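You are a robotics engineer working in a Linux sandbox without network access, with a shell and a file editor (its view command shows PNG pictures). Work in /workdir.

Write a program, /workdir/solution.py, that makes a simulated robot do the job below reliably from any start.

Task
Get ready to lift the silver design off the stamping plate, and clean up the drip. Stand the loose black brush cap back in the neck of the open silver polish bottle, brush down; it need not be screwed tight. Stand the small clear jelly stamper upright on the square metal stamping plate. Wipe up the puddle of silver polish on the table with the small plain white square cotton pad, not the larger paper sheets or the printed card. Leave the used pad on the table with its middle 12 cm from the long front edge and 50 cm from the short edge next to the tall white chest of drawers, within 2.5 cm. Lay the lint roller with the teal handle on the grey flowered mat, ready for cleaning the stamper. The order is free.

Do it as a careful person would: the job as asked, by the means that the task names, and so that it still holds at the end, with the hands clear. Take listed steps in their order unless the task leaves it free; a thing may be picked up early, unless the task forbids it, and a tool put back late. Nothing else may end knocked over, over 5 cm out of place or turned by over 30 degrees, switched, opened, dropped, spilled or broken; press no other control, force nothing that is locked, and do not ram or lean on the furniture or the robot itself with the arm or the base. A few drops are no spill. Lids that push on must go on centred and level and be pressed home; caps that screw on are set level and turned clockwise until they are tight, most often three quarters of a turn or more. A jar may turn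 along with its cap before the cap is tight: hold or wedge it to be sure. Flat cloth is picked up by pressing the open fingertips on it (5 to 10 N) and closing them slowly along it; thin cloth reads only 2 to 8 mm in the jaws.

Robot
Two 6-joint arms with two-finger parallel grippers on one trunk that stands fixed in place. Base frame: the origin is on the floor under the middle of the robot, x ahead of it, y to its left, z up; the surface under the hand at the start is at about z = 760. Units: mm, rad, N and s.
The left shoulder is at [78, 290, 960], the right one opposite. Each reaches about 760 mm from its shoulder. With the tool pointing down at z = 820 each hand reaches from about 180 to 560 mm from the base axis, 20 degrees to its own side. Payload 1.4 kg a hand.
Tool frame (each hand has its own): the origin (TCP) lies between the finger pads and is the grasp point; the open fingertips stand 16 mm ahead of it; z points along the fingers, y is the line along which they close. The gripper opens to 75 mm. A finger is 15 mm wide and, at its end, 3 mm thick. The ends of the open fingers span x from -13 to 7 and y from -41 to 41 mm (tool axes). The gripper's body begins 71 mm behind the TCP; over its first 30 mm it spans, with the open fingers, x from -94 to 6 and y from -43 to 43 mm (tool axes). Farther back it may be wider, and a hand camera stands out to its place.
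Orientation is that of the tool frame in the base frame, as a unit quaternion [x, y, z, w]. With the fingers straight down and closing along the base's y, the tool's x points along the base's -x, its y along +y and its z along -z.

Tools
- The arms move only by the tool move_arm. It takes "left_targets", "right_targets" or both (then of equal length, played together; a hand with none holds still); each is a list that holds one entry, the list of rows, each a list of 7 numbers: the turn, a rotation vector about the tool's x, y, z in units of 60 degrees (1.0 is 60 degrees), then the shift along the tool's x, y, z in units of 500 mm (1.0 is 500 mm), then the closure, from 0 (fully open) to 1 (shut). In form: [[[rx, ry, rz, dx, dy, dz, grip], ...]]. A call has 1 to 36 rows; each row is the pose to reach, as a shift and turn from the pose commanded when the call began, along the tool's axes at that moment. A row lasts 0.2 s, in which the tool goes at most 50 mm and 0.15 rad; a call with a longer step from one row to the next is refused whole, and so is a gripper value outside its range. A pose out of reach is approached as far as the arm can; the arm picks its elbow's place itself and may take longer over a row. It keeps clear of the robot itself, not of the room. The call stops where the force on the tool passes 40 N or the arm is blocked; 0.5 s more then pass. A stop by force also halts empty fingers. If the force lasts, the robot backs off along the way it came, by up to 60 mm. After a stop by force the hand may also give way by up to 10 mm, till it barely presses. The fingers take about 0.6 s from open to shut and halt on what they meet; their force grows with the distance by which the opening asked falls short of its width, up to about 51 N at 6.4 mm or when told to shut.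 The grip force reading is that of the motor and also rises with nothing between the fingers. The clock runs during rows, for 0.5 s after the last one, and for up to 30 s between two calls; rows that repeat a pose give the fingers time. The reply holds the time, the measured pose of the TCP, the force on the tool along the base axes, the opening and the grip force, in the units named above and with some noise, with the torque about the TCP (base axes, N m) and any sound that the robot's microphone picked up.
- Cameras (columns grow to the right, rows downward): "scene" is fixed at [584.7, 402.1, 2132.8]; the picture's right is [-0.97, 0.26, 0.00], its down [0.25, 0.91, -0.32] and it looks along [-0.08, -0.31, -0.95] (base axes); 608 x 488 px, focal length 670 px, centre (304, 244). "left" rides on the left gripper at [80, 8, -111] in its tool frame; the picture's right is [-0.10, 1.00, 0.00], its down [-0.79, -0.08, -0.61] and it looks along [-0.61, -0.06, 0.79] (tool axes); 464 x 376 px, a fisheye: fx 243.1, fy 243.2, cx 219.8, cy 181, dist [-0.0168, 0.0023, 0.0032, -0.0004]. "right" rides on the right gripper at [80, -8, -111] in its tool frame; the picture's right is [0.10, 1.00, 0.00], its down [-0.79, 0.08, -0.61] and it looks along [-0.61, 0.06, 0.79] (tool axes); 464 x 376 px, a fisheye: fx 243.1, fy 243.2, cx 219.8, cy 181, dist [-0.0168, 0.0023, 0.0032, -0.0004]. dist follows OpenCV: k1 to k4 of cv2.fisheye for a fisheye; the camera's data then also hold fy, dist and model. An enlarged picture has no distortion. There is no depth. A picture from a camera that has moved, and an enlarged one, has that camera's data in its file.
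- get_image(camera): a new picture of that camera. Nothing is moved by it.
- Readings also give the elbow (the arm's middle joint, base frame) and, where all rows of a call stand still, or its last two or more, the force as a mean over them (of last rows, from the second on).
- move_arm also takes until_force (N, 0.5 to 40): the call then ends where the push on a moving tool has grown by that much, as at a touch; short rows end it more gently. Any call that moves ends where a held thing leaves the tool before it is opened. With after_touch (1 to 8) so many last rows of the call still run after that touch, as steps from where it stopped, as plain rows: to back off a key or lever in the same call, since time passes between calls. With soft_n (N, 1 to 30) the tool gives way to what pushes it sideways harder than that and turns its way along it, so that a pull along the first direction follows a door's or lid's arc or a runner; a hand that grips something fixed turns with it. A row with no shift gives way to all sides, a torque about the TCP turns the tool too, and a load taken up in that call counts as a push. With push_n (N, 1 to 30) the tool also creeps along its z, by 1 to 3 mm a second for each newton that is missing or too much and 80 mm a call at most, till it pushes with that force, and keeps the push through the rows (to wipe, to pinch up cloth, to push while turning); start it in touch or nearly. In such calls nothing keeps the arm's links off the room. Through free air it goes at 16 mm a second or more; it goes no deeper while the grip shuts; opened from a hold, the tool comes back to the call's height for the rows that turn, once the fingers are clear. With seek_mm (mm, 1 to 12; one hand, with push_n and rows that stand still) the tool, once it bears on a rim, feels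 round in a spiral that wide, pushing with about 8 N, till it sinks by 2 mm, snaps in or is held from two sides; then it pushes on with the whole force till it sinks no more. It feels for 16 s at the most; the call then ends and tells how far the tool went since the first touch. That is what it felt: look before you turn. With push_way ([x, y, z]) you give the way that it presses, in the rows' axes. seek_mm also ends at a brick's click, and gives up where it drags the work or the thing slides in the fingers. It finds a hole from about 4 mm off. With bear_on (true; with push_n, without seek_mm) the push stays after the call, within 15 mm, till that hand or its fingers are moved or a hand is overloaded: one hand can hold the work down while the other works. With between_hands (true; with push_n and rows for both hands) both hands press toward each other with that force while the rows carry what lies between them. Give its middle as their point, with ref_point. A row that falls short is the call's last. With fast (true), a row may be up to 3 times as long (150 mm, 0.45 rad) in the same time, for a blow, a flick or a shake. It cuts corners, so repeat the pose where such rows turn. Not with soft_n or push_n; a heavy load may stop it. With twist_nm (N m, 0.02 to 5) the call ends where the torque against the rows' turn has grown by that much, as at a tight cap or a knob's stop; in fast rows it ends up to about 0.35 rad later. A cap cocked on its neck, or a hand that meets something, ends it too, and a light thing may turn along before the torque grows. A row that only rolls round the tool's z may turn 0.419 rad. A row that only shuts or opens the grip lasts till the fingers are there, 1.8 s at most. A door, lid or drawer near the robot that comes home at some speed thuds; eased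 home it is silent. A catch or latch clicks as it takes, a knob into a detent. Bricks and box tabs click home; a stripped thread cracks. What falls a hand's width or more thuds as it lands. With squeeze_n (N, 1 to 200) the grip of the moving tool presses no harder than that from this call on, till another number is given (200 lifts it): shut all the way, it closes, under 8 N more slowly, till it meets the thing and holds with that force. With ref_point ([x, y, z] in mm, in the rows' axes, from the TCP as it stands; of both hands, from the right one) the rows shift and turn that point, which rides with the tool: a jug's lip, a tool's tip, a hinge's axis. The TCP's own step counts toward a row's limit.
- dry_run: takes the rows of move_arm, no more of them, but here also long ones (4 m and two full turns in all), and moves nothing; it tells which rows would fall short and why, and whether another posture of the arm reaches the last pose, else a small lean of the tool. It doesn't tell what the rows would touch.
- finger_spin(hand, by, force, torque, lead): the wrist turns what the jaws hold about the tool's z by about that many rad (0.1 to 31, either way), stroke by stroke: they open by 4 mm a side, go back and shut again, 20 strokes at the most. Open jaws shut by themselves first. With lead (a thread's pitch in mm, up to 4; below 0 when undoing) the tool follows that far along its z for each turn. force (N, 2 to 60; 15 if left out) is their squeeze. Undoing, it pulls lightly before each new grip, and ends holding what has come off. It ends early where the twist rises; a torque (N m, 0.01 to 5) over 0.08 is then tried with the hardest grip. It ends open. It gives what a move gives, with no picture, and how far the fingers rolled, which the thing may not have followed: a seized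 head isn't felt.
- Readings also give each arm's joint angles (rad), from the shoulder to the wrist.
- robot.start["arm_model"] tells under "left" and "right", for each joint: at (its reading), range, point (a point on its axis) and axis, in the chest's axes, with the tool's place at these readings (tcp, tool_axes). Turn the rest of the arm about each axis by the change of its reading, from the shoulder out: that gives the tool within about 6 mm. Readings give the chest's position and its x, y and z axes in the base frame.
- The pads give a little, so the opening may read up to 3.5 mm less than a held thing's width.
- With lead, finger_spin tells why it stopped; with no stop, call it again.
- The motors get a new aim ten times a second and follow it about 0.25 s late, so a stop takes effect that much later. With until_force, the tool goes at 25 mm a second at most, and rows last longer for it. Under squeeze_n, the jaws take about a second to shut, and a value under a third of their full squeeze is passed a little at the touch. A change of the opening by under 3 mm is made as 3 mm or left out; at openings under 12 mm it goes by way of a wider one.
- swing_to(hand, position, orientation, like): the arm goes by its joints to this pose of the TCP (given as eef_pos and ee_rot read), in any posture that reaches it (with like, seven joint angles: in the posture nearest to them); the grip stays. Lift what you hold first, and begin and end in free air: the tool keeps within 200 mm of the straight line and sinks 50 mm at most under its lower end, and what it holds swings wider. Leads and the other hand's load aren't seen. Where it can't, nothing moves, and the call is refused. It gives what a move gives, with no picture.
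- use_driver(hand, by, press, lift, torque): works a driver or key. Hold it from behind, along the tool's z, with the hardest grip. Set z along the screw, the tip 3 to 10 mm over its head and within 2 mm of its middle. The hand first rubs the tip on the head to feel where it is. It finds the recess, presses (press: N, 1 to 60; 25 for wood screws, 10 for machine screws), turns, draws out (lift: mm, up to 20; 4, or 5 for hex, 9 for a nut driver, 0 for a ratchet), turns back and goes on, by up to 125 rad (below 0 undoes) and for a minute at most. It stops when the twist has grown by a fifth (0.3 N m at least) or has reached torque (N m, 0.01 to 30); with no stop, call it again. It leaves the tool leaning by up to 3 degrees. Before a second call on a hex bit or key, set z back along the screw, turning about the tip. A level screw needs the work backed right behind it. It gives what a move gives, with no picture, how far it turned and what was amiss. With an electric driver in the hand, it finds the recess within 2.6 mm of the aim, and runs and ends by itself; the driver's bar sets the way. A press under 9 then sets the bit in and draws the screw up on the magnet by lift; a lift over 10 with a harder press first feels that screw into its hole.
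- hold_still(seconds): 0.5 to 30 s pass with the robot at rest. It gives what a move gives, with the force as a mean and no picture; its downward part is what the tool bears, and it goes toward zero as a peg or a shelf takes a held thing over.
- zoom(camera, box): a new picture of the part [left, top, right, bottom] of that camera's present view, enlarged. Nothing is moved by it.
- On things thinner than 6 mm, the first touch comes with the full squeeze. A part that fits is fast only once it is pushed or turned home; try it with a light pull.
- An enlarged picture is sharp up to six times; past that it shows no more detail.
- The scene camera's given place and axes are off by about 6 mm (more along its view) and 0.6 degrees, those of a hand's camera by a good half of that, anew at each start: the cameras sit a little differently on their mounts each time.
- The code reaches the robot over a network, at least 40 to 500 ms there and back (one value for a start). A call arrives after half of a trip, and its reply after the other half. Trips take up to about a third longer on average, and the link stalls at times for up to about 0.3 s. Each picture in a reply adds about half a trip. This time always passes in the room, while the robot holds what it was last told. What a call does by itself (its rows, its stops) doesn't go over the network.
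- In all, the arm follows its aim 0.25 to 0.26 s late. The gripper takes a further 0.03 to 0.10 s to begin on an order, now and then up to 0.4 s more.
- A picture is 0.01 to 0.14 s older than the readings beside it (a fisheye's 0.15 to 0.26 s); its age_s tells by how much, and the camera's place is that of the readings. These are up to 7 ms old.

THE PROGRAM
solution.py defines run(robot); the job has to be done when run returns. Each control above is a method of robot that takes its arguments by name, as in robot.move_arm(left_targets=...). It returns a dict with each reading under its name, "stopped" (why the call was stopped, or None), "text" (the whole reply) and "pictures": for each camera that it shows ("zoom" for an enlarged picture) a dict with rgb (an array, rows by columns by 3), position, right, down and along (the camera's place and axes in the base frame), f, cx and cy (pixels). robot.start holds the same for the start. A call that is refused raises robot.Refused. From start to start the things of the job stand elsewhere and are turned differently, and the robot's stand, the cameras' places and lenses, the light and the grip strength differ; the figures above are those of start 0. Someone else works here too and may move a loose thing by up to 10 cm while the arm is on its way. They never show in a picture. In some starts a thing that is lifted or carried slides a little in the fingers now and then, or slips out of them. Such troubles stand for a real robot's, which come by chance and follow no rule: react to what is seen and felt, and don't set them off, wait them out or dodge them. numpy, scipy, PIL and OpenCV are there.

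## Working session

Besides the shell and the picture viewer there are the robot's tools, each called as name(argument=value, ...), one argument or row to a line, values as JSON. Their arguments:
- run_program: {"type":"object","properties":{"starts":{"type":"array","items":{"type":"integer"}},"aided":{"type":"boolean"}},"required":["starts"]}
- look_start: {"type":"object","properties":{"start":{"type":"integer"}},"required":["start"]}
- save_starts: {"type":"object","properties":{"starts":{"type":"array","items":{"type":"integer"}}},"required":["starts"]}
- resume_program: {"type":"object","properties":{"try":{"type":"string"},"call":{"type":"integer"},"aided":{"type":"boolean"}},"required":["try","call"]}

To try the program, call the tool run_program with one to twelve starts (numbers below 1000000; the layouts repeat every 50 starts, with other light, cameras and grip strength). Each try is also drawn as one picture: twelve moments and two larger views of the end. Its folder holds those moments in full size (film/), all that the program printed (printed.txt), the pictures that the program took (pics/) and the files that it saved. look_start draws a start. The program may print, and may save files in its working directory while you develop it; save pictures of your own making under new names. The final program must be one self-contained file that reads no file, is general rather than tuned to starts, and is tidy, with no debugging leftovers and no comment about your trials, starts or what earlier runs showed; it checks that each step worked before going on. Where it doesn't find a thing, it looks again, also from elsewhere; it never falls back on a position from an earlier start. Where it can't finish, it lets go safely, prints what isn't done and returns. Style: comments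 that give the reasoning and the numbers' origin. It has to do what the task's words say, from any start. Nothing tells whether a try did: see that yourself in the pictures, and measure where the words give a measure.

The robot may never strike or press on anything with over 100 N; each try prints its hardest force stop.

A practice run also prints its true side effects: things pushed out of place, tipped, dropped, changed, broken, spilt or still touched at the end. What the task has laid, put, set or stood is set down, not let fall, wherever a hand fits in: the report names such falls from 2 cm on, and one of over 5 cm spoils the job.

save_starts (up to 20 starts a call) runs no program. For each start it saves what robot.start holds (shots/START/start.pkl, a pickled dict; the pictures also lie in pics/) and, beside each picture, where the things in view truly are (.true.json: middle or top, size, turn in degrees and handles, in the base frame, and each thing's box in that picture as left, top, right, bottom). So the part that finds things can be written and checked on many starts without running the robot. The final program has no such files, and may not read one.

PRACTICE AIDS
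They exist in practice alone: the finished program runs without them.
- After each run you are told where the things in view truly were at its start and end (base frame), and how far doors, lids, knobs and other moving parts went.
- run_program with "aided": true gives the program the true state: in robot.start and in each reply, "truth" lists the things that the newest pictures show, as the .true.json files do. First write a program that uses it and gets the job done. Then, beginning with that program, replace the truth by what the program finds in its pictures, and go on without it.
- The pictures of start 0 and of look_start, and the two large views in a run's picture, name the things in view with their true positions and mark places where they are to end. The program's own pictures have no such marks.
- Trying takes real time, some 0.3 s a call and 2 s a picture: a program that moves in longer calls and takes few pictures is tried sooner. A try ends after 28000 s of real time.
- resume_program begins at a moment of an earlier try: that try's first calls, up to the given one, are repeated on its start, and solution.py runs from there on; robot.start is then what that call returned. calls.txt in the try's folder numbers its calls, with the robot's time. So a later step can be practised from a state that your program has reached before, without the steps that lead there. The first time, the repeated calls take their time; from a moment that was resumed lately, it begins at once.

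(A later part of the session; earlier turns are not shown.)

run_program(
  starts=[40,41,42,43,44,45,46,47,48,49],
)

```text
start 40: the program ran to its end; ended at 786 s after 466 calls; force stops 0; side effects: none; picture: runs/063_start40/film.png
truly, at the start (base frame, mm): polish brush cap middle [641.0, 85.0, 770.0], turned 32.0 degrees; silver stamping polish middle [561.0, 90.0, 785.0], turned 70.0 degrees; jelly stamper middle [636.0, 201.0, 784.0], turned -14.0 degrees; penguin stamping plate middle [639.0, 112.0, 762.0], turned 126.0 degrees; cotton pad middle [400.0, -50.0, 761.0], its own corners [[369.0, -27.0, 761.0], [377.0, -81.0, 761.0], [431.0, -73.0, 761.0], [423.0, -19.0, 761.0]], 100% lying open; table front strip top [355.0, 100.0, 760.0], turned -90.0 degrees; lint roller middle [309.0, 491.0, 783.0], turned 29.0 degrees; flowered work mat middle [648.0, 100.0, 761.0], turned -90.0 degrees; practice nail on the grey stand middle [533.0, 215.0, 778.0], turned -78.0 degrees; practice nail on the white stand middle [540.0, 270.0, 778.0], turned -95.0 degrees; practice nail on the pink stand middle [550.0, 355.0, 777.0], turned -86.0 degrees; sticky roll middle [354.0, 516.0, 783.0], turned to -0.0 degrees (shut 0.0, open 360.0); polish brush cap middle [570.0, -280.0, 798.0], turned -59.0 degrees; practice nail on the black stand middle [600.0, 275.0, 778.0], turned -104.0 degrees; practice nail on the yellow stand middle [555.0, 415.0, 777.0], turned -68.0 degrees; gel polish bottle middle [570.0, -280.0, 783.0], turned -59.0 degrees
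truly, at the end (base frame, mm): polish brush cap middle [556.0, 94.0, 804.0], turned 35.0 degrees; silver stamping polish middle [556.0, 94.0, 785.0], turned 70.0 degrees; jelly stamper middle [634.0, 115.0, 785.0], turned -29.0 degrees; penguin stamping plate middle [635.0, 115.0, 762.0], turned 126.0 degrees; cotton pad middle [356.0, -154.0, 761.0], its own corners [[324.0, -132.0, 761.0], [334.0, -186.0, 761.0], [388.0, -175.0, 761.0], [377.0, -122.0, 761.0]], 100% lying open; table front strip top [355.0, 100.0, 760.0], turned -90.0 degrees; lint roller middle [601.0, 198.0, 784.0], turned 45.0 degrees; flowered work mat middle [643.0, 103.0, 761.0], turned -90.0 degrees
truly, parts that move: sticky roll turns from 0 (shut) to 360 (open) degrees: -0 at the start, -5.1 to -0 on the way, -3.6 at the end; jelly stamper head slides from 0 (shut) to 4 (open) mm: -0 at the start, -0 to -0 on the way, -0 at the end
All steps are done.

start 41: the program ran to its end; ended at 756 s after 398 calls; force stops 0; side effects: none; picture: runs/063_start41/film.png
truly, at the start (base frame, mm): polish brush cap middle [541.0, 35.0, 770.0], turned 32.0 degrees; silver stamping polish middle [472.0, 88.0, 785.0], turned -4.0 degrees; jelly stamper middle [660.0, 125.0, 784.0], turned -179.0 degrees; penguin stamping plate middle [539.0, 62.0, 762.0], turned 126.0 degrees; cotton pad middle [300.0, -100.0, 761.0], its own corners [[269.0, -77.0, 761.0], [277.0, -131.0, 761.0], [331.0, -123.0, 761.0], [323.0, -69.0, 761.0]], 100% lying open; table front strip top [255.0, 50.0, 760.0], turned -90.0 degrees; lint roller middle [369.0, 380.0, 783.0], turned -78.0 degrees; flowered work mat middle [548.0, 50.0, 761.0], turned -90.0 degrees; practice nail on the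 grey stand middle [433.0, 165.0, 778.0], turned -78.0 degrees; sticky roll middle [379.0, 330.0, 783.0], turned to -0.0 degrees (shut 0.0, open 360.0); practice nail on the white stand middle [440.0, 220.0, 778.0], turned -95.0 degrees; polish brush cap middle [455.0, -205.0, 798.0], turned -115.0 degrees; blue stamping polish middle [455.0, -205.0, 783.0], turned -115.0 degrees; practice nail on the pink stand middle [450.0, 305.0, 777.0], turned -86.0 degrees; practice nail on the black stand middle [500.0, 225.0, 778.0], turned -104.0 degrees; polish brush cap middle [465.0, -265.0, 798.0], turned -101.0 degrees
truly, at the end (base frame, mm): polish brush cap middle [472.0, 88.0, 804.0], turned 51.0 degrees; silver stamping polish middle [472.0, 88.0, 785.0], turned -4.0 degrees; jelly stamper middle [540.0, 58.0, 785.0], turned 173.0 degrees; penguin stamping plate middle [539.0, 62.0, 762.0], turned 126.0 degrees; cotton pad middle [252.0, -204.0, 761.0], its own corners [[220.0, -184.0, 761.0], [232.0, -237.0, 761.0], [285.0, -225.0, 761.0], [273.0, -172.0, 761.0]], 100% lying open; table front strip top [255.0, 50.0, 760.0], turned -90.0 degrees; lint roller middle [604.0, 131.0, 784.0], turned -60.0 degrees; flowered work mat middle [548.0, 50.0, 761.0], turned -90.0 degrees; practice nail on the yellow stand middle [455.0, 365.0, 777.0], turned -68.0 degrees; polish brush cap middle [470.0, -330.0, 798.0], turned -59.0 degrees; clean-up brush middle [465.0, 473.0, 764.0], turned 3.0 degrees; dotting tool middle [462.0, 431.0, 764.0], turned -4.0 degrees; practice nail on the pink stand middle [450.0, 305.0, 777.0], turned -86.0 degrees; gel polish bottle middle [470.0, -330.0, 783.0], turned -59.0 degrees; polish brush cap middle [465.0, -265.0, 798.0], turned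 -101.0 degrees
truly, parts that move: sticky roll turns from 0 (shut) to 360 (open) degrees: -0 at the start, -0.8 to 0.2 on the way, 0.1 at the end; jelly stamper head slides from 0 (shut) to 4 (open) mm: -0 at the start, -0 to -0 on the way, -0 at the end
All steps are done.

start 42: the program ran to its end; ended at 693 s after 521 calls; force stops 0; side effects: none; picture: runs/063_start42/film.png
truly, at the start (base frame, mm): polish brush cap middle [641.0, 35.0, 770.0], turned 32.0 degrees; silver stamping polish middle [563.0, -79.0, 785.0], turned -176.0 degrees; jelly stamper middle [717.0, 155.0, 784.0], turned 24.0 degrees; penguin stamping plate middle [639.0, 62.0, 762.0], turned 126.0 degrees; cotton pad middle [400.0, -100.0, 761.0], its own corners [[369.0, -77.0, 761.0], [377.0, -131.0, 761.0], [431.0, -123.0, 761.0], [423.0, -69.0, 761.0]], 100% lying open; table front strip top [355.0, 50.0, 760.0], turned -90.0 degrees; lint roller middle [382.0, 225.0, 783.0], turned 67.0 degrees; flowered work mat middle [648.0, 50.0, 761.0], turned -90.0 degrees; sticky roll middle [402.0, 273.0, 783.0], turned to -0.0 degrees (shut 0.0, open 360.0); practice nail on the grey stand middle [533.0, 165.0, 778.0], turned -78.0 degrees; polish brush cap middle [555.0, -205.0, 798.0], turned -115.0 degrees; practice nail on the white stand middle [540.0, 220.0, 778.0], turned -95.0 degrees; blue stamping polish middle [555.0, -205.0, 783.0], turned -115.0 degrees; polish brush cap middle [565.0, -265.0, 798.0], turned -101.0 degrees; white stamping polish middle [565.0, -265.0, 783.0], turned -101.0 degrees; practice nail on the pink stand middle [550.0, 305.0, 777.0], turned -86.0 degrees
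truly, at the end (base frame, mm): polish brush cap middle [557.0, -80.0, 804.0], turned -40.0 degrees; silver stamping polish middle [557.0, -80.0, 785.0], turned -176.0 degrees; jelly stamper middle [637.0, 65.0, 785.0], turned 17.0 degrees; penguin stamping plate middle [638.0, 64.0, 762.0], turned 126.0 degrees; cotton pad middle [354.0, -203.0, 761.0], its own corners [[323.0, -180.0, 761.0], [332.0, -234.0, 761.0], [385.0, -226.0, 761.0], [377.0, -172.0, 761.0]], 100% lying open; table front strip top [355.0, 50.0, 760.0], turned -90.0 degrees; lint roller middle [613.0, 138.0, 784.0], turned 46.0 degrees; flowered work mat middle [647.0, 53.0, 761.0], turned -90.0 degrees
truly, parts that move: sticky roll turns from 0 (shut) to 360 (open) degrees: -0 at the start, -3.8 to 2.5 on the way, -0.3 at the end; jelly stamper head slides from 0 (shut) to 4 (open) mm: -0 at the start, -0 to -0 on the way, -0 at the end
All steps are done.

start 43: the program ran to its end; ended at 786 s after 496 calls; force stops 0; side effects: none; picture: runs/063_start43/film.png
truly, at the start (base frame, mm): polish brush cap middle [641.0, 85.0, 770.0], turned 32.0 degrees; silver stamping polish middle [557.0, 134.0, 785.0], turned -91.0 degrees; jelly stamper middle [664.0, 229.0, 784.0], turned -1.0 degrees; penguin stamping plate middle [639.0, 112.0, 762.0], turned 126.0 degrees; cotton pad middle [400.0, -50.0, 761.0], its own corners [[369.0, -27.0, 761.0], [377.0, -81.0, 761.0], [431.0, -73.0, 761.0], [423.0, -19.0, 761.0]], 100% lying open; table front strip top [355.0, 100.0, 760.0], turned -90.0 degrees; lint roller middle [345.0, 368.0, 783.0], turned -2.0 degrees; flowered work mat middle [648.0, 100.0, 761.0], turned -90.0 degrees; sticky roll middle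 [396.0, 366.0, 783.0], turned to -0.0 degrees (shut 0.0, open 360.0); practice nail on the grey stand middle [533.0, 215.0, 778.0], turned -78.0 degrees; practice nail on the white stand middle [540.0, 270.0, 778.0], turned -95.0 degrees; practice nail on the pink stand middle [550.0, 355.0, 777.0], turned -86.0 degrees; polish brush cap middle [555.0, -155.0, 798.0], turned -115.0 degrees; blue stamping polish middle [555.0, -155.0, 783.0], turned -115.0 degrees; practice nail on the black stand middle [600.0, 275.0, 778.0], turned -104.0 degrees; practice nail on the yellow stand middle [555.0, 415.0, 777.0], turned -68.0 degrees
truly, at the end (base frame, mm): polish brush cap middle [556.0, 135.0, 804.0], turned 49.0 degrees; jelly stamper middle [637.0, 112.0, 785.0], turned -17.0 degrees; penguin stamping plate middle [639.0, 112.0, 762.0], turned 126.0 degrees; cotton pad middle [353.0, -148.0, 761.0], its own corners [[322.0, -125.0, 761.0], [331.0, -179.0, 761.0], [384.0, -170.0, 761.0], [376.0, -117.0, 761.0]], 100% lying open; table front strip top [355.0, 100.0, 760.0], turned -90.0 degrees; lint roller middle [536.0, 27.0, 784.0], turned -83.0 degrees; flowered work mat middle [648.0, 100.0, 761.0], turned -90.0 degrees
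truly, parts that move: sticky roll turns from 0 (shut) to 360 (open) degrees: -0 at the start, -0 to 23.4 on the way, 22.6 at the end; jelly stamper head slides from 0 (shut) to 4 (open) mm: -0 at the start, -0 to -0 on the way, -0 at the end
Could not stand the stamper on the plate this time: the plate is not where it was
Could not lay the lint roller on the mat this time: the left arm was stopped: stopped in row 13 (left hand): the held thing left the tool; the commanded pose is now the measured one
All steps are done.

start 44: the program ran to its end; ended at 850 s after 561 calls; force stops 0; side effects: none; picture: runs/063_start44/film.png
truly, at the start (base frame, mm): polish brush cap middle [591.0, -15.0, 770.0], turned 32.0 degrees; silver stamping polish middle [518.0, -13.0, 785.0], turned -7.0 degrees; jelly stamper middle [635.0, 89.0, 784.0], turned -123.0 degrees; penguin stamping plate middle [589.0, 12.0, 762.0], turned 126.0 degrees; cotton pad middle [350.0, -150.0, 761.0], its own corners [[319.0, -127.0, 761.0], [327.0, -181.0, 761.0], [381.0, -173.0, 761.0], [373.0, -119.0, 761.0]], 100% lying open; table front strip top [305.0, 0.0, 760.0], turned -90.0 degrees; lint roller middle [296.0, 282.0, 783.0], turned -136.0 degrees; flowered work mat middle [598.0, 0.0, 761.0], turned -90.0 degrees; sticky roll middle [260.0, 246.0, 783.0], turned to -0.0 degrees (shut 0.0, open 360.0); polish brush cap middle [505.0, -255.0, 798.0], turned -115.0 degrees; practice nail on the grey stand middle [483.0, 115.0, 778.0], turned -78.0 degrees; blue stamping polish middle [505.0, -255.0, 783.0], turned -115.0 degrees; polish brush cap middle [515.0, -315.0, 798.0], turned -101.0 degrees; practice nail on the white stand middle [490.0, 170.0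, 778.0], turned -95.0 degrees; polish brush cap middle [575.0, -260.0, 798.0], turned -87.0 degrees; white stamping polish middle [515.0, -315.0, 783.0], turned -101.0 degrees
truly, at the end (base frame, mm): polish brush cap middle [517.0, -16.0, 804.0], turned 107.0 degrees; silver stamping polish middle [517.0, -16.0, 785.0], turned -7.0 degrees; jelly stamper middle [586.0, 13.0, 785.0], turned -108.0 degrees; penguin stamping plate middle [589.0, 12.0, 762.0], turned 126.0 degrees; cotton pad middle [295.0, -253.0, 761.0], its own corners [[298.0, -214.0, 761.0], [256.0, -250.0, 761.0], [292.0, -291.0, 761.0], [334.0, -255.0, 761.0]], 100% lying open; table front strip top [305.0, 0.0, 760.0], turned -90.0 degrees; lint roller middle [561.0, 92.0, 784.0], turned 46.0 degrees; flowered work mat middle [598.0, 0.0, 761.0], turned -90.0 degrees; polish brush cap middle [520.0, -380.0, 798.0], turned -59.0 degrees
truly, parts that move: sticky roll turns from 0 (shut) to 360 (open) degrees: -0 at the start, -0 to 2.8 on the way, 2.7 at the end; jelly stamper head slides from 0 (shut) to 4 (open) mm: -0 at the start, -0 to -0 on the way, -0 at the end
Could not wipe up the puddle this time: the cotton pad is not where it was
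All steps are done.

start 45: the program ran to its end; ended at 741 s after 462 calls; force stops 0; side effects: none; picture: runs/063_start45/film.png
truly, at the start (base frame, mm): polish brush cap middle [641.0, -15.0, 770.0], turned 32.0 degrees; silver stamping polish middle [548.0, 2.0, 785.0], turned 72.0 degrees; jelly stamper middle [724.0, 164.0, 784.0], turned -50.0 degrees; penguin stamping plate middle [639.0, 12.0, 762.0], turned 126.0 degrees; cotton pad middle [400.0, -150.0, 761.0], its own corners [[369.0, -127.0, 761.0], [377.0, -181.0, 761.0], [431.0, -173.0, 761.0], [423.0, -119.0, 761.0]], 100% lying open; table front strip top [355.0, 0.0, 760.0], turned -90.0 degrees; lint roller middle [271.0, 268.0, 783.0], turned -87.0 degrees; flowered work mat middle [648.0, 0.0, 761.0], turned -90.0 degrees; sticky roll middle [273.0, 217.0, 783.0], turned to -0.0 degrees (shut 0.0, open 360.0); practice nail on the grey stand middle [533.0, 115.0, 778.0], turned -78.0 degrees; practice nail on the white stand middle [540.0, 170.0, 778.0], turned -95.0 degrees; practice nail on the pink stand middle [550.0, 255.0, 777.0], turned -86.0 degrees; practice nail on the black stand middle [600.0, 175.0, 778.0], turned -104.0 degrees; practice nail on the yellow stand middle [555.0, 315.0, 777.0], turned -68.0 degrees; polish brush cap middle [555.0, -255.0, 798.0], turned -115.0 degrees; practice nail on the green stand middle [610.0, 255.0, 777.0], turned -77.0 degrees
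truly, at the end (base frame, mm): polish brush cap middle [548.0, 2.0, 804.0], turned -27.0 degrees; silver stamping polish middle [548.0, 2.0, 785.0], turned 72.0 degrees; jelly stamper middle [636.0, 14.0, 785.0], turned -49.0 degrees; penguin stamping plate middle [639.0, 12.0, 762.0], turned 127.0 degrees; cotton pad middle [353.0, -254.0, 761.0], its own corners [[323.0, -229.0, 761.0], [328.0, -284.0, 761.0], [383.0, -278.0, 761.0], [377.0, -224.0, 761.0]], 100% lying open; table front strip top [355.0, 0.0, 760.0], turned -90.0 degrees; lint roller middle [642.0, 101.0, 784.0], turned 24.0 degrees; flowered work mat middle [648.0, 0.0, 761.0], turned -90.0 degrees
truly, parts that move: sticky roll turns from 0 (shut) to 360 (open) degrees: -0 at the start, -1 to 0.7 on the way, 0.2 at the end; jelly stamper head slides from 0 (shut) to 4 (open) mm: -0 at the start, -0 to -0 on the way, -0 at the end; dryer fan turns from 0 (shut) to 360 (open) degrees: 0 at the start, 0 to 0 on the way, 0 at the end
All steps are done.

start 46: the program ran to its end; ended at 543 s after 418 calls; force stops 0; side effects: none; picture: runs/063_start46/film.png
truly, at the start (base frame, mm): polish brush cap middle [541.0, 36.0, 770.0], turned 32.0 degrees; silver stamping polish middle [448.0, 45.0, 785.0], turned 73.0 degrees; jelly stamper middle [595.0, 162.0, 784.0], turned 112.0 degrees; penguin stamping plate middle [539.0, 62.0, 762.0], turned 127.0 degrees; cotton pad middle [300.0, -100.0, 761.0], its own corners [[269.0, -77.0, 761.0], [277.0, -131.0, 761.0], [331.0, -123.0, 761.0], [323.0, -69.0, 761.0]], 100% lying open; table front strip top [255.0, 50.0, 760.0], turned -90.0 degrees; lint roller middle [298.0, 400.0, 783.0], turned 34.0 degrees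; flowered work mat middle [548.0, 50.0, 761.0], turned -90.0 degrees; practice nail on the white stand middle [440.0, 220.0, 778.0], turned -95.0 degrees; practice nail on the grey stand middle [433.0, 165.0, 778.0], turned -78.0 degrees; practice nail on the pink stand middle [450.0, 305.0, 777.0], turned -86.0 degrees; practice nail on the black stand middle [500.0, 225.0, 778.0], turned -104.0 degrees; polish brush cap middle [455.0, -205.0, 798.0], turned -115.0 degrees; sticky roll middle [340.0, 428.0, 783.0], turned to -0.0 degrees (shut 0.0, open 360.0); practice nail on the yellow stand middle [455.0, 365.0, 777.0], turned -68.0 degrees; practice nail on the green stand middle [510.0, 305.0, 777.0], turned -77.0 degrees
truly, at the end (base frame, mm): polish brush cap middle [448.0, 44.0, 804.0], turned 111.0 degrees; silver stamping polish middle [448.0, 44.0, 785.0], turned 73.0 degrees; jelly stamper middle [541.0, 62.0, 785.0], turned 104.0 degrees; penguin stamping plate middle [539.0, 61.0, 762.0], turned 126.0 degrees; cotton pad middle [254.0, -203.0, 761.0], its own corners [[222.0, -182.0, 761.0], [232.0, -235.0, 761.0], [286.0, -224.0, 761.0], [275.0, -171.0, 761.0]], 100% lying open; table front strip top [255.0, 50.0, 760.0], turned -90.0 degrees; lint roller middle [553.0, 160.0, 784.0], turned 30.0 degrees; flowered work mat middle [548.0, 49.0, 761.0], turned -90.0 degrees; practice nail on the yellow stand middle [455.0, 365.0, 777.0], turned -68.0 degrees; polish brush cap middle [470.0, -330.0, 798.0], turned -59.0 degrees; clean-up brush middle [464.0, 473.0, 764.0], turned 3.0 degrees; dotting tool middle [462.0, 431.0, 764.0], turned -4.0 degrees; practice nail on the pink stand middle [450.0, 305.0, 777.0], turned -86.0 degrees; gel polish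 bottle middle [470.0, -330.0, 783.0], turned -59.0 degrees; polish brush cap middle [465.0, -265.0, 798.0], turned -101.0 degrees
truly, parts that move: sticky roll turns from 0 (shut) to 360 (open) degrees: -0 at the start, -1.1 to 1.2 on the way, -0.9 at the end; jelly stamper head slides from 0 (shut) to 4 (open) mm: -0 at the start, -0 to -0 on the way, -0 at the end
All steps are done.

start 47: the program ran to its end; ended at 609 s after 366 calls; force stops 0; side effects: none; picture: runs/063_start47/film.png
truly, at the start (base frame, mm): polish brush cap middle [541.0, 36.0, 770.0], turned 32.0 degrees; silver stamping polish middle [437.0, -82.0, 785.0], turned -158.0 degrees; jelly stamper middle [673.0, 181.0, 784.0], turned 1.0 degrees; penguin stamping plate middle [539.0, 62.0, 762.0], turned 127.0 degrees; cotton pad middle [300.0, -100.0, 761.0], its own corners [[269.0, -77.0, 761.0], [277.0, -131.0, 761.0], [331.0, -123.0, 761.0], [323.0, -69.0, 761.0]], 100% lying open; table front strip top [255.0, 50.0, 760.0], turned -90.0 degrees; lint roller middle [367.0, 406.0, 783.0], turned -84.0 degrees; flowered work mat middle [548.0, 50.0, 761.0], turned -90.0 degrees; practice nail on the grey stand middle [433.0, 165.0, 778.0], turned -78.0 degrees; practice nail on the white stand middle [440.0, 220.0, 778.0], turned -95.0 degrees; sticky roll middle [372.0, 355.0, 783.0], turned to -0.0 degrees (shut 0.0, open 360.0); practice nail on the pink stand middle [450.0, 305.0, 777.0], turned -86.0 degrees; polish brush cap middle [455.0, -205.0, 798.0], turned -115.0 degrees; practice nail on the black stand middle [500.0, 225.0, 778.0], turned -104.0 degrees; blue stamping polish middle [455.0, -205.0, 783.0], turned -115.0 degrees; practice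 nail on the yellow stand middle [455.0, 365.0, 777.0], turned -68.0 degrees
truly, at the end (base frame, mm): polish brush cap middle [437.0, -82.0, 804.0], turned -110.0 degrees; silver stamping polish middle [437.0, -82.0, 785.0], turned -158.0 degrees; jelly stamper middle [539.0, 62.0, 785.0], turned 1.0 degrees; penguin stamping plate middle [539.0, 62.0, 762.0], turned 127.0 degrees; cotton pad middle [247.0, -205.0, 761.0], its own corners [[217.0, -181.0, 761.0], [224.0, -235.0, 761.0], [278.0, -228.0, 761.0], [271.0, -174.0, 761.0]], 100% lying open; table front strip top [255.0, 50.0, 760.0], turned -90.0 degrees; lint roller middle [536.0, 159.0, 784.0], turned -142.0 degrees; flowered work mat middle [548.0, 50.0, 761.0], turned -90.0 degrees; clean-up brush middle [464.0, 473.0, 764.0], turned 3.0 degrees; practice nail on the yellow stand middle [455.0, 365.0, 777.0], turned -68.0 degrees; dotting tool middle [462.0, 431.0, 764.0], turned -4.0 degrees; polish brush cap middle [470.0, -330.0, 798.0], turned -59.0 degrees; practice nail on the pink stand middle [450.0, 305.0, 777.0], turned -86.0 degrees
truly, parts that move: sticky roll turns from 0 (shut) to 360 (open) degrees: -0 at the start, -0 to 2 on the way, 1.5 at the end; jelly stamper head slides from 0 (shut) to 4 (open) mm: -0 at the start, -0 to -0 on the way, -0 at the end; dryer fan turns from 0 (shut) to 360 (open) degrees: 0 at the start, 0 to 0 on the way, 0 at the end; dryer power key slides from 0 (shut) to 2 (open) mm: -0 at the start, -0 to -0 on the way, -0 at the end
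All steps are done.

start 48: the program ran to its end; ended at 639 s after 495 calls; force stops 0; side effects: none; picture: runs/063_start48/film.png
truly, at the start (base frame, mm): polish brush cap middle [591.0, 35.0, 770.0], turned 32.0 degrees; silver stamping polish middle [513.0, -80.0, 785.0], turned 0.0 degrees; jelly stamper middle [692.0, 242.0, 784.0], turned -166.0 degrees; penguin stamping plate middle [589.0, 62.0, 762.0], turned 126.0 degrees; cotton pad middle [350.0, -100.0, 761.0], its own corners [[319.0, -77.0, 761.0], [327.0, -131.0, 761.0], [381.0, -123.0, 761.0], [373.0, -69.0, 761.0]], 100% lying open; table front strip top [305.0, 50.0, 760.0], turned -90.0 degrees; lint roller middle [283.0, 231.0, 783.0], turned 169.0 degrees; flowered work mat middle [598.0, 50.0, 761.0], turned -90.0 degrees; sticky roll middle [232.0, 241.0, 783.0], turned to -0.0 degrees (shut 0.0, open 360.0); practice nail on the grey stand middle [483.0, 165.0, 778.0], turned -78.0 degrees; practice nail on the white stand middle [490.0, 220.0, 778.0], turned -95.0 degrees; polish brush cap middle [505.0, -205.0, 798.0], turned -115.0 degrees; practice nail on the pink stand middle [500.0, 305.0, 777.0], turned -86.0 degrees; practice nail on the black stand middle [550.0, 225.0, 778.0], turned -104.0 degrees; blue stamping polish middle [505.0, -205.0, 783.0], turned -115.0 degrees; polish brush cap middle [515.0, -265.0, 798.0], turned -101.0 degrees
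truly, at the end (base frame, mm): polish brush cap middle [515.0, -78.0, 804.0], turned -47.0 degrees; silver stamping polish middle [515.0, -78.0, 785.0], turned 0.0 degrees; jelly stamper middle [587.0, 63.0, 785.0], turned 179.0 degrees; penguin stamping plate middle [589.0, 62.0, 762.0], turned 127.0 degrees; cotton pad middle [303.0, -202.0, 761.0], its own corners [[271.0, -180.0, 761.0], [281.0, -234.0, 761.0], [335.0, -223.0, 761.0], [325.0, -170.0, 761.0]], 100% lying open; table front strip top [305.0, 50.0, 760.0], turned -90.0 degrees; lint roller middle [565.0, 143.0, 784.0], turned 45.0 degrees; flowered work mat middle [598.0, 50.0, 761.0], turned -90.0 degrees
truly, parts that move: sticky roll turns from 0 (shut) to 360 (open) degrees: -0 at the start, -1.9 to -0 on the way, -1.9 at the end; jelly stamper head slides from 0 (shut) to 4 (open) mm: -0 at the start, -0 to -0 on the way, -0 at the end; dryer power key slides from 0 (shut) to 2 (open) mm: -0 at the start, -0 to -0 on the way, -0 at the end
All steps are done.

start 49: the program ran to its end; ended at 742 s after 437 calls; force stops 0; side effects: none; picture: runs/063_start49/film.png
truly, at the start (base frame, mm): polish brush cap middle [591.0, 85.0, 770.0], turned 32.0 degrees; silver stamping polish middle [520.0, 116.0, 785.0], turned 53.0 degrees; jelly stamper middle [719.0, 210.0, 784.0], turned -82.0 degrees; penguin stamping plate middle [589.0, 112.0, 762.0], turned 126.0 degrees; cotton pad middle [350.0, -50.0, 761.0], its own corners [[319.0, -27.0, 761.0], [327.0, -81.0, 761.0], [381.0, -73.0, 761.0], [373.0, -19.0, 761.0]], 100% lying open; table front strip top [305.0, 100.0, 760.0], turned -90.0 degrees; lint roller middle [275.0, 304.0, 783.0], turned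 33.0 degrees; flowered work mat middle [598.0, 100.0, 761.0], turned -90.0 degrees; sticky roll middle [318.0, 332.0, 783.0], turned to -0.0 degrees (shut 0.0, open 360.0); practice nail on the grey stand middle [483.0, 215.0, 778.0], turned -78.0 degrees; practice nail on the white stand middle [490.0, 270.0, 778.0], turned -95.0 degrees; polish brush cap middle [505.0, -155.0, 798.0], turned -115.0 degrees; blue stamping polish middle [505.0, -155.0, 783.0], turned -115.0 degrees; practice nail on the pink stand middle [500.0, 355.0, 777.0], turned -86.0 degrees; polish brush cap middle [515.0, -215.0, 798.0], turned -101.0 degrees; practice nail on the black stand middle [550.0, 275.0, 778.0], turned -104.0 degrees
truly, at the end (base frame, mm): polish brush cap middle [517.0, 117.0, 804.0], turned 45.0 degrees; silver stamping polish middle [517.0, 117.0, 785.0], turned 50.0 degrees; jelly stamper middle [551.0, 92.0, 785.0], turned -106.0 degrees; penguin stamping plate middle [553.0, 92.0, 762.0], turned 142.0 degrees; cotton pad middle [311.0, -144.0, 761.0], its own corners [[280.0, -121.0, 761.0], [289.0, -175.0, 761.0], [342.0, -167.0, 761.0], [334.0, -114.0, 761.0]], 100% lying open; table front strip top [305.0, 100.0, 760.0], turned -90.0 degrees; lint roller middle [497.0, 16.0, 784.0], turned -81.0 degrees; flowered work mat middle [597.0, 99.0, 761.0], turned -90.0 degrees
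truly, parts that move: sticky roll turns from 0 (shut) to 360 (open) degrees: -0 at the start, -0.2 to 0.2 on the way, -0 at the end; jelly stamper head slides from 0 (shut) to 4 (open) mm: -0 at the start, -0 to -0 on the way, -0 at the end; dryer power key slides from 0 (shut) to 2 (open) mm: -0 at the start, -0 to -0 on the way, -0 at the end
All steps are done.
```

```bash
cd /workdir; cp solution.py solution_063.py; cat t103.py; ls runs/063_start49 runs/063_start49/film; cat t74.py; cat t75.py
```

```text
"wide plans of each survey in which the pad moved, with the puddles found"
import dev,sys,numpy as np,cv2
from PIL import Image
M=dev.load();rows=[]
for run in sys.argv[1:]:
    V=dev.views(run,M);mat=[v for v in V if v.tag=='mat'][0].extra['centre'];W=[v for v in V if v.tag=='wideplan']
    P=M.grid(M.at_height(mat+[-255,-130,0],760),(110,230),1.0);ims=[];last=None
    for w in W:
        im=w.sample(P).astype(float)
        g=cv2.GaussianBlur(im,(0,0),2)
        if last is None or np.abs(g-last).max()>12: ims.append(np.clip((im/np.median(im,(0,1))-1)*250+150,0,255).astype(np.uint8))
        last=g
    ims=(ims[:1]+[a for a in ims if a[60:150,190:240].mean()<0+ims[0][60:150,190:240].mean()-6]+[0*ims[0]]*3)[:3];r=np.hstack(ims);cv2.putText(r,run,(2,12),0,.45,(255,0,0));rows.append(r)
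Image.fromarray(np.vstack(rows)).save('v/b.png')
runs/063_start49:
calls.txt
film
film.png
pics
printed.txt
solution.py

runs/063_start49/film:
00_0s.png
01_18s.png
02_68s.png
03_99s.png
04_145s.png
05_207s.png
06_256s.png
07_358s.png
08_445s.png
09_531s.png
10_709s.png
11_742s.png
import sys,dev,numpy as np
np.set_printoptions(precision=1,suppress=True,linewidth=200)
run=sys.argv[1];a,b=map(int,sys.argv[2:4]);C=dev.calls(run)
for n in range(a,b):
    name,kw,r=C[n]
    if name=='move_arm':
        side='left' if 'left_targets' in kw else 'right'
        rows=np.array(kw[side+'_targets'][0])
        from scipy.spatial.transform import Rotation as Ro
        R=Ro.from_quat(C[n-1][2].get(side+'_ee_rot',r[side+'_ee_rot'])).as_matrix()
        print(n,len(rows),'cmd',R@rows[-1,3:6]*500,'pos',np.array(r[side+'_eef_pos']),'F',r[side+'_contact_force'],np.round(np.delete(r[side+'_joint angles'],2),2).tolist(),{k:v for k,v in kw.items() if 'targets' not in k},r['stopped'] or '')
import dev,sys,numpy as np,cv2
from PIL import Image
ims=[]
for a in sys.argv[1:]:
    run,ns=a.split(':');C=dev.calls(run)
    for n in map(int,ns.split(',')):
        while not C[n][2]['pictures']: n-=1
        im=dev.rgb(run,n,C);im=cv2.resize(im,(400,324),interpolation=cv2.INTER_AREA)
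        cv2.putText(im,f'{run[9:]}:{n}',(2,12),0,.45,(255,0,0));ims.append(im)
while len(ims)%3: ims.append(0*ims[0])
Image.fromarray(np.vstack([np.hstack(ims[i:i+3]) for i in range(0,len(ims),3)])).save('v/b.png')
```

View /workdir/runs/063_start49/film.png

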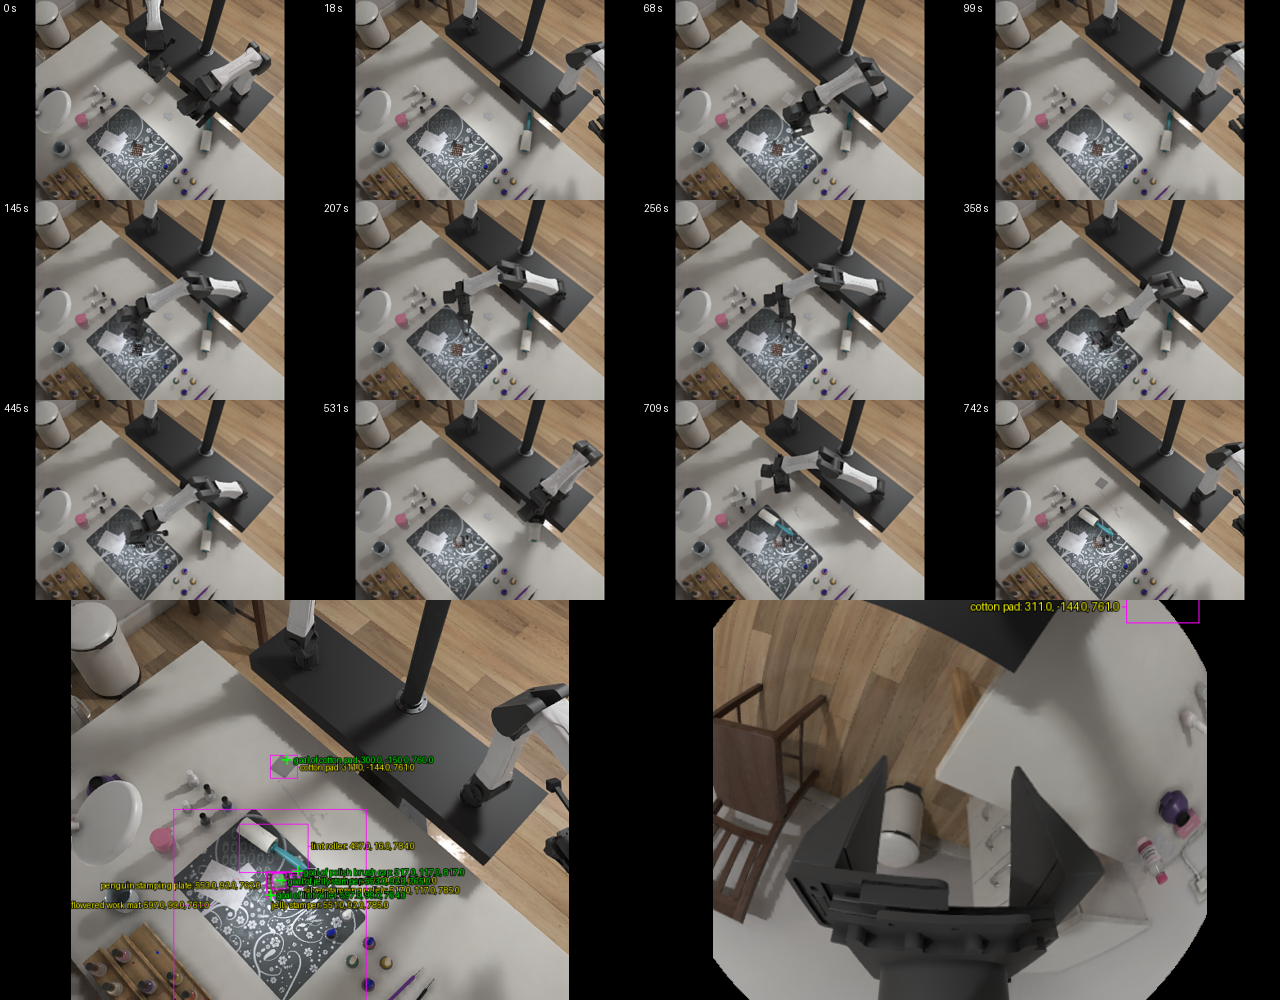

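```bash
cd /workdir; python - <<'E'
from PIL import Image
import glob
fs=sorted(glob.glob('runs/063_start49/film/*.png'))
im=Image.open(fs[0]);print(im.size)
W=Image.new('RGB',(1200,900))
for i,f in enumerate(fs):
    im=Image.open(f);s=im.size[0]/608
    W.paste(im.crop((int(170*s),int(270*s),int(350*s),int(450*s))).resize((300,300),Image.LANCZOS),(i%4*300,i//4*300))
W.save('v/b.png')
E
head -c 600 runs/063_start49/calls.txt; ls runs/063_start49/pics | wc -l; cat dev.py | head -80
```

```text
(640, 400)
1 4.5 s move_arm
2 4.8 s zoom
3 8.6 s move_arm
4 8.8 s zoom
5 9.5 s get_image
6 13.8 s move_arm
7 17.4 s move_arm
8 17.8 s get_image
9 18.5 s zoom
10 19.0 s zoom
11 19.4 s zoom
12 19.9 s zoom
13 20.3 s zoom
14 20.8 s zoom
15 21.2 s zoom
16 21.6 s zoom
17 22.1 s zoom
18 31.0 s move_arm
19 32.3 s hold_still
20 32.6 s get_image
21 37.9 s move_arm
22 39.1 s hold_still
23 39.4 s get_image
24 46.9 s move_arm
25 48.2 s hold_still
26 48.5 s get_image
27 53.7 s move_arm
28 55.1 s hold_still
29 55.4 s get_image
30 62.8 s move_arm
31 68.4 s move_arm
32 69.7 s hold_still
33 70.0 s get_image
34 75.0 s move472
"""development helpers: build, record and replay"""
import glob,pickle,os,json,numpy as np
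from PIL import Image
def source(): return ''.join(open(f).read() for f in sorted(glob.glob('/workdir/src/*.py')))
def load():
    import types,sys
    open('/tmp/built_%d.py'%os.getpid(),'w').write(source())
    m=types.ModuleType('main');exec(compile(source(),'/tmp/built_%d.py'%os.getpid(),'exec'),m.__dict__);return m
def strip(r):
    r=dict(r);r['pictures']={k:{a:b for a,b in v.items() if a!='rgb'} for k,v in r.get('pictures',{}).items()};return r
class Rec:
    def __init__(s,robot):
        if 'scene' not in robot.start.get('pictures',{}) or 'left' not in robot.start['pictures']:
            st=dict(robot.hold_still(seconds=.5));st['pictures']={c:robot.get_image(camera=c)['pictures'][c] for c in ('scene','left','right')};robot.start=st
        s.r=robot;s.start=robot.start;s.Refused=robot.Refused;s.f=open('calls.pkl','wb');pickle.dump(('start',{},strip(robot.start)),s.f);s.n=0;s.last=robot.start
    def __getattr__(s,name):
        def call(**kw):
            r=getattr(s.r,name)(**kw);s.n+=1;s.last=r;pickle.dump((name,kw,strip(r)),s.f);s.f.flush();return r
        return call
def calls(run):
    out=[];f=open(f'/workdir/runs/{run}/calls.pkl','rb')
    while True:
        try: out.append(pickle.load(f))
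        except EOFError: return out
_idx={}
def index(run,C):
    if run not in _idx:
        fs=sorted((f for f in os.listdir(f'/workdir/runs/{run}/pics') if f.endswith('.png') and f[0].isdigit()),key=lambda f:int(f.split('_')[0]))
        nums=sorted({int(f.split('_')[0]) for f in fs})
        ns=[n for n,c in enumerate(C) if c[2]['pictures']]
        _idx[run]=dict(zip(ns,nums))
    return _idx[run]
def reply(run,n,C=None):
    C=C or calls(run);r=dict(C[n][2]);i=index(run,C)
    r['pictures']={k:dict(v,rgb=np.array(Image.open(f'/workdir/runs/{run}/pics/{i[n]:03d}_{k}.png').convert('RGB'))) for k,v in r['pictures'].items()};return r
def rgb(run,n,C=None): return list(reply(run,n,C)['pictures'].values())[0]['rgb']
class End(BaseException): pass
class Replay:
    class Refused(Exception): pass
    def __init__(s,run): s.run=run;s.C=calls(run);s.n=0;s.start=s.last=reply(run,0,s.C)
    def __getattr__(s,name):
        def call(**kw):
            s.n+=1
            if s.n>=len(s.C) or s.C[s.n][0]!=name: raise End(s.n,name)
            s.last=reply(s.run,s.n,s.C);return s.last
        return call
def things(r):
    T={}
    for o in r['truth']:
        if o['name']=='polish brush cap' and 'polish brush cap' in T and o['tilt']<30: continue
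        T[o['name']]=o
    return T
def keep(tag,view,**extra):
    with open('views.pkl','ab') as f: pickle.dump((tag,dict(view.__dict__),extra),f)
def views(run,M):
    out=[];f=open(f'/workdir/runs/{run}/views.pkl','rb')
    while True:
        try: t,d,e=pickle.load(f)
        except EOFError: return out
        v=M.View.__new__(M.View);v.__dict__.update(d);v.tag=t;v.extra=e;out.append(v)
```

View /workdir/v/b.png

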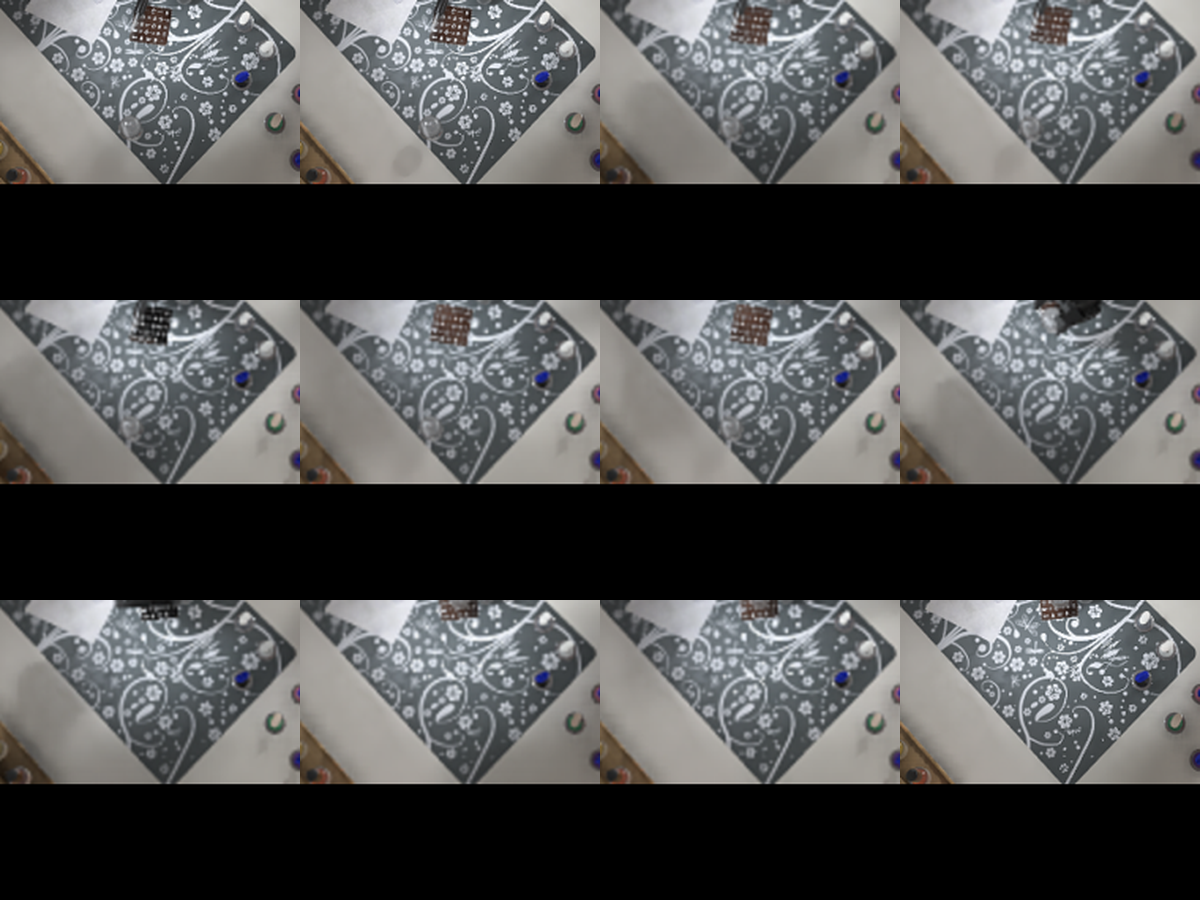

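```bash
cd /workdir; awk '$2>290 && $2<480' runs/063_start49/calls.txt | tr '\n' ';' | sed 's/ s / /g; s/move_arm/m/g; s/hold_still/h/g; s/get_image/I/g' | head -c 3000; echo; ls runs/063_start49/pics | grep png | tr '\n' ' ' | sed 's/.png//g' | head -c 3000
```

```text
170 303.9 m;171 305.3 h;172 305.5 I;173 306.2 zoom;174 310.4 m;175 311.7 h;176 312.1 I;177 312.7 zoom;178 315.9 m;179 317.2 h;180 317.5 I;181 319.8 m;182 321.1 h;183 321.4 I;184 323.1 m;185 324.4 h;186 324.7 I;187 326.5 m;188 327.8 h;189 328.2 I;190 331.6 m;191 332.9 h;192 333.2 I;193 335.9 m;194 339.5 m;195 340.8 h;196 341.1 I;197 341.9 zoom;198 342.9 I;199 344.7 m;200 346.0 h;201 346.3 I;202 347.2 zoom;203 350.0 m;204 351.3 h;205 351.6 I;206 353.8 m;207 355.1 h;208 355.4 I;209 357.6 m;210 360.5 m;211 363.1 m;212 368.7 m;213 369.0 I;214 369.6 zoom;215 370.0 zoom;216 370.5 zoom;217 370.9 zoom;218 371.4 zoom;219 371.8 zoom;220 372.2 zoom;221 372.7 zoom;222 373.2 zoom;223 376.5 zoom;224 377.0 zoom;225 377.4 zoom;226 377.9 zoom;227 378.4 zoom;228 378.8 zoom;229 400.7 m;230 402.0 h;231 402.3 I;232 403.2 zoom;233 408.0 m;234 409.2 h;235 409.5 I;236 410.6 zoom;237 413.4 m;238 414.7 h;239 415.0 I;240 417.4 m;241 418.7 h;242 419.0 I;243 421.2 m;244 422.5 h;245 422.8 I;246 424.6 m;247 425.9 h;248 426.2 I;249 429.7 m;250 431.0 h;251 431.3 I;252 434.1 m;253 436.8 m;254 438.1 h;255 438.4 I;256 439.4 zoom;257 440.4 I;258 442.2 m;259 443.5 h;260 443.8 I;261 444.8 zoom;262 447.7 m;263 449.1 h;264 449.4 I;265 451.5 m;266 452.8 h;267 453.1 I;268 455.1 m;269 456.4 h;270 456.7 I;271 459.1 m;272 461.9 m;273 464.5 m;274 470.2 m;275 470.5 I;276 471.1 zoom;277 471.6 zoom;278 472.0 zoom;279 472.4 zoom;280 472.9 zoom;281 473.4 zoom;282 473.9 zoom;283 474.3 zoom;284 474.8 zoom;285 478.2 zoom;286 478.6 zoom;287 479.1 zoom;288 479.6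 zoom;
000_left 000_right 000_scene 002_zoom 005_zoom 006_scene 010_scene 011_zoom 012_zoom 013_zoom 014_zoom 015_zoom 016_zoom 017_zoom 018_zoom 019_zoom 023_right 027_right 031_right 035_right 041_left 045_left 049_left 053_left 056_scene 057_zoom 058_zoom 059_zoom 060_zoom 061_zoom 062_zoom 063_zoom 064_zoom 065_zoom 066_zoom 068_zoom 069_zoom 070_zoom 071_zoom 072_zoom 076_left 077_zoom 081_left 082_zoom 085_left 089_left 092_left 096_left 101_left 102_zoom 105_left 109_left 110_zoom 113_left 117_left 120_left 123_left 127_left 130_left 133_left 137_left 138_zoom 141_left 142_zoom 145_left 146_zoom 150_left 151_zoom 154_left 155_zoom 158_left 159_zoom 163_left 164_zoom 167_left 168_zoom 171_left 172_zoom 175_zoom 180_scene 181_zoom 182_zoom 183_zoom 184_zoom 185_zoom 186_zoom 187_zoom 188_zoom 189_zoom 190_zoom 191_zoom 192_zoom 193_zoom 194_zoom 195_zoom 199_left 200_zoom 203_left 204_zoom 207_left 211_left 214_left 217_left 220_left 225_left 226_zoom 227_left 230_left 231_zoom 234_left 237_left 243_scene 244_zoom 245_zoom 246_zoom 247_zoom 248_zoom 249_zoom 250_zoom 251_zoom 252_zoom 253_zoom 254_zoom 255_zoom 256_zoom 257_zoom 258_zoom 262_left 263_zoom 266_left 267_zoom 270_left 273_left 277_left 280_left 283_left 287_left 288_zoom 289_left 292_left 293_zoom 297_left 300_left 303_left 309_scene 310_zoom 311_zoom 312_zoom 313_zoom 314_zoom 315_zoom 316_zoom 317_zoom 318_zoom 319_zoom 320_zoom 321_zoom 322_zoom 323_zoom 324_zoom 328_left 329_left 332_left 333_left 336_left 339_left 342_left 345_left 350_left 351_zoom 355_left 356_zoom 359_left 363_left 366_left 371_scene 372_zoom 373_zoom 374_zoom 375_zoom 376_zoom 377_zoom 378_zoom 379_zoom 380_zoom 381_zoom 382_zoom 383_zoom 384_zoom 385_zoom 386_zoom 387_scene 390_right 395_left 396_left 399_left 400_left 404_left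 408_left 409_left 412_left 413_left 416_left 417_left 420_left 421_left 424_left 425_left 429_left 430_left 433_left 434_left 437_left 438_left 442_left 443_left 446_left 447_left 455_left 456_left 462_scene 463_zoom 464_zoom 465_zoom 466_zoom 467_zoom 468_zoom 469_zoom 470_zoom 471_zoom 472_zoom 473_zoom 474_zoom 475_zoom 476_zoom 477_zoom 
```

```bash
cd /workdir; cat > t112.py <<'E'
"pictures of a plain run, by their numbers"
import sys,glob,cv2,numpy as np
from PIL import Image
run=sys.argv[1];ims=[]
for n in sys.argv[2].split(','):
    f=glob.glob(f'runs/{run}/pics/{int(n):03d}_*.png')[0]
    im=cv2.resize(np.array(Image.open(f).convert('RGB')),(400,324),interpolation=cv2.INTER_AREA)
    cv2.putText(im,f.split('/')[-1][:-4],(2,12),0,.45,(255,0,0));ims.append(im)
while len(ims)%3: ims.append(0*ims[0])
Image.fromarray(np.vstack([np.hstack(ims[i:i+3]) for i in range(0,len(ims),3)])).save('v/b.png')
E
python t112.py 063_start49 220,225,227,230,234,237,262,287,300
```

```text
(no output)
```

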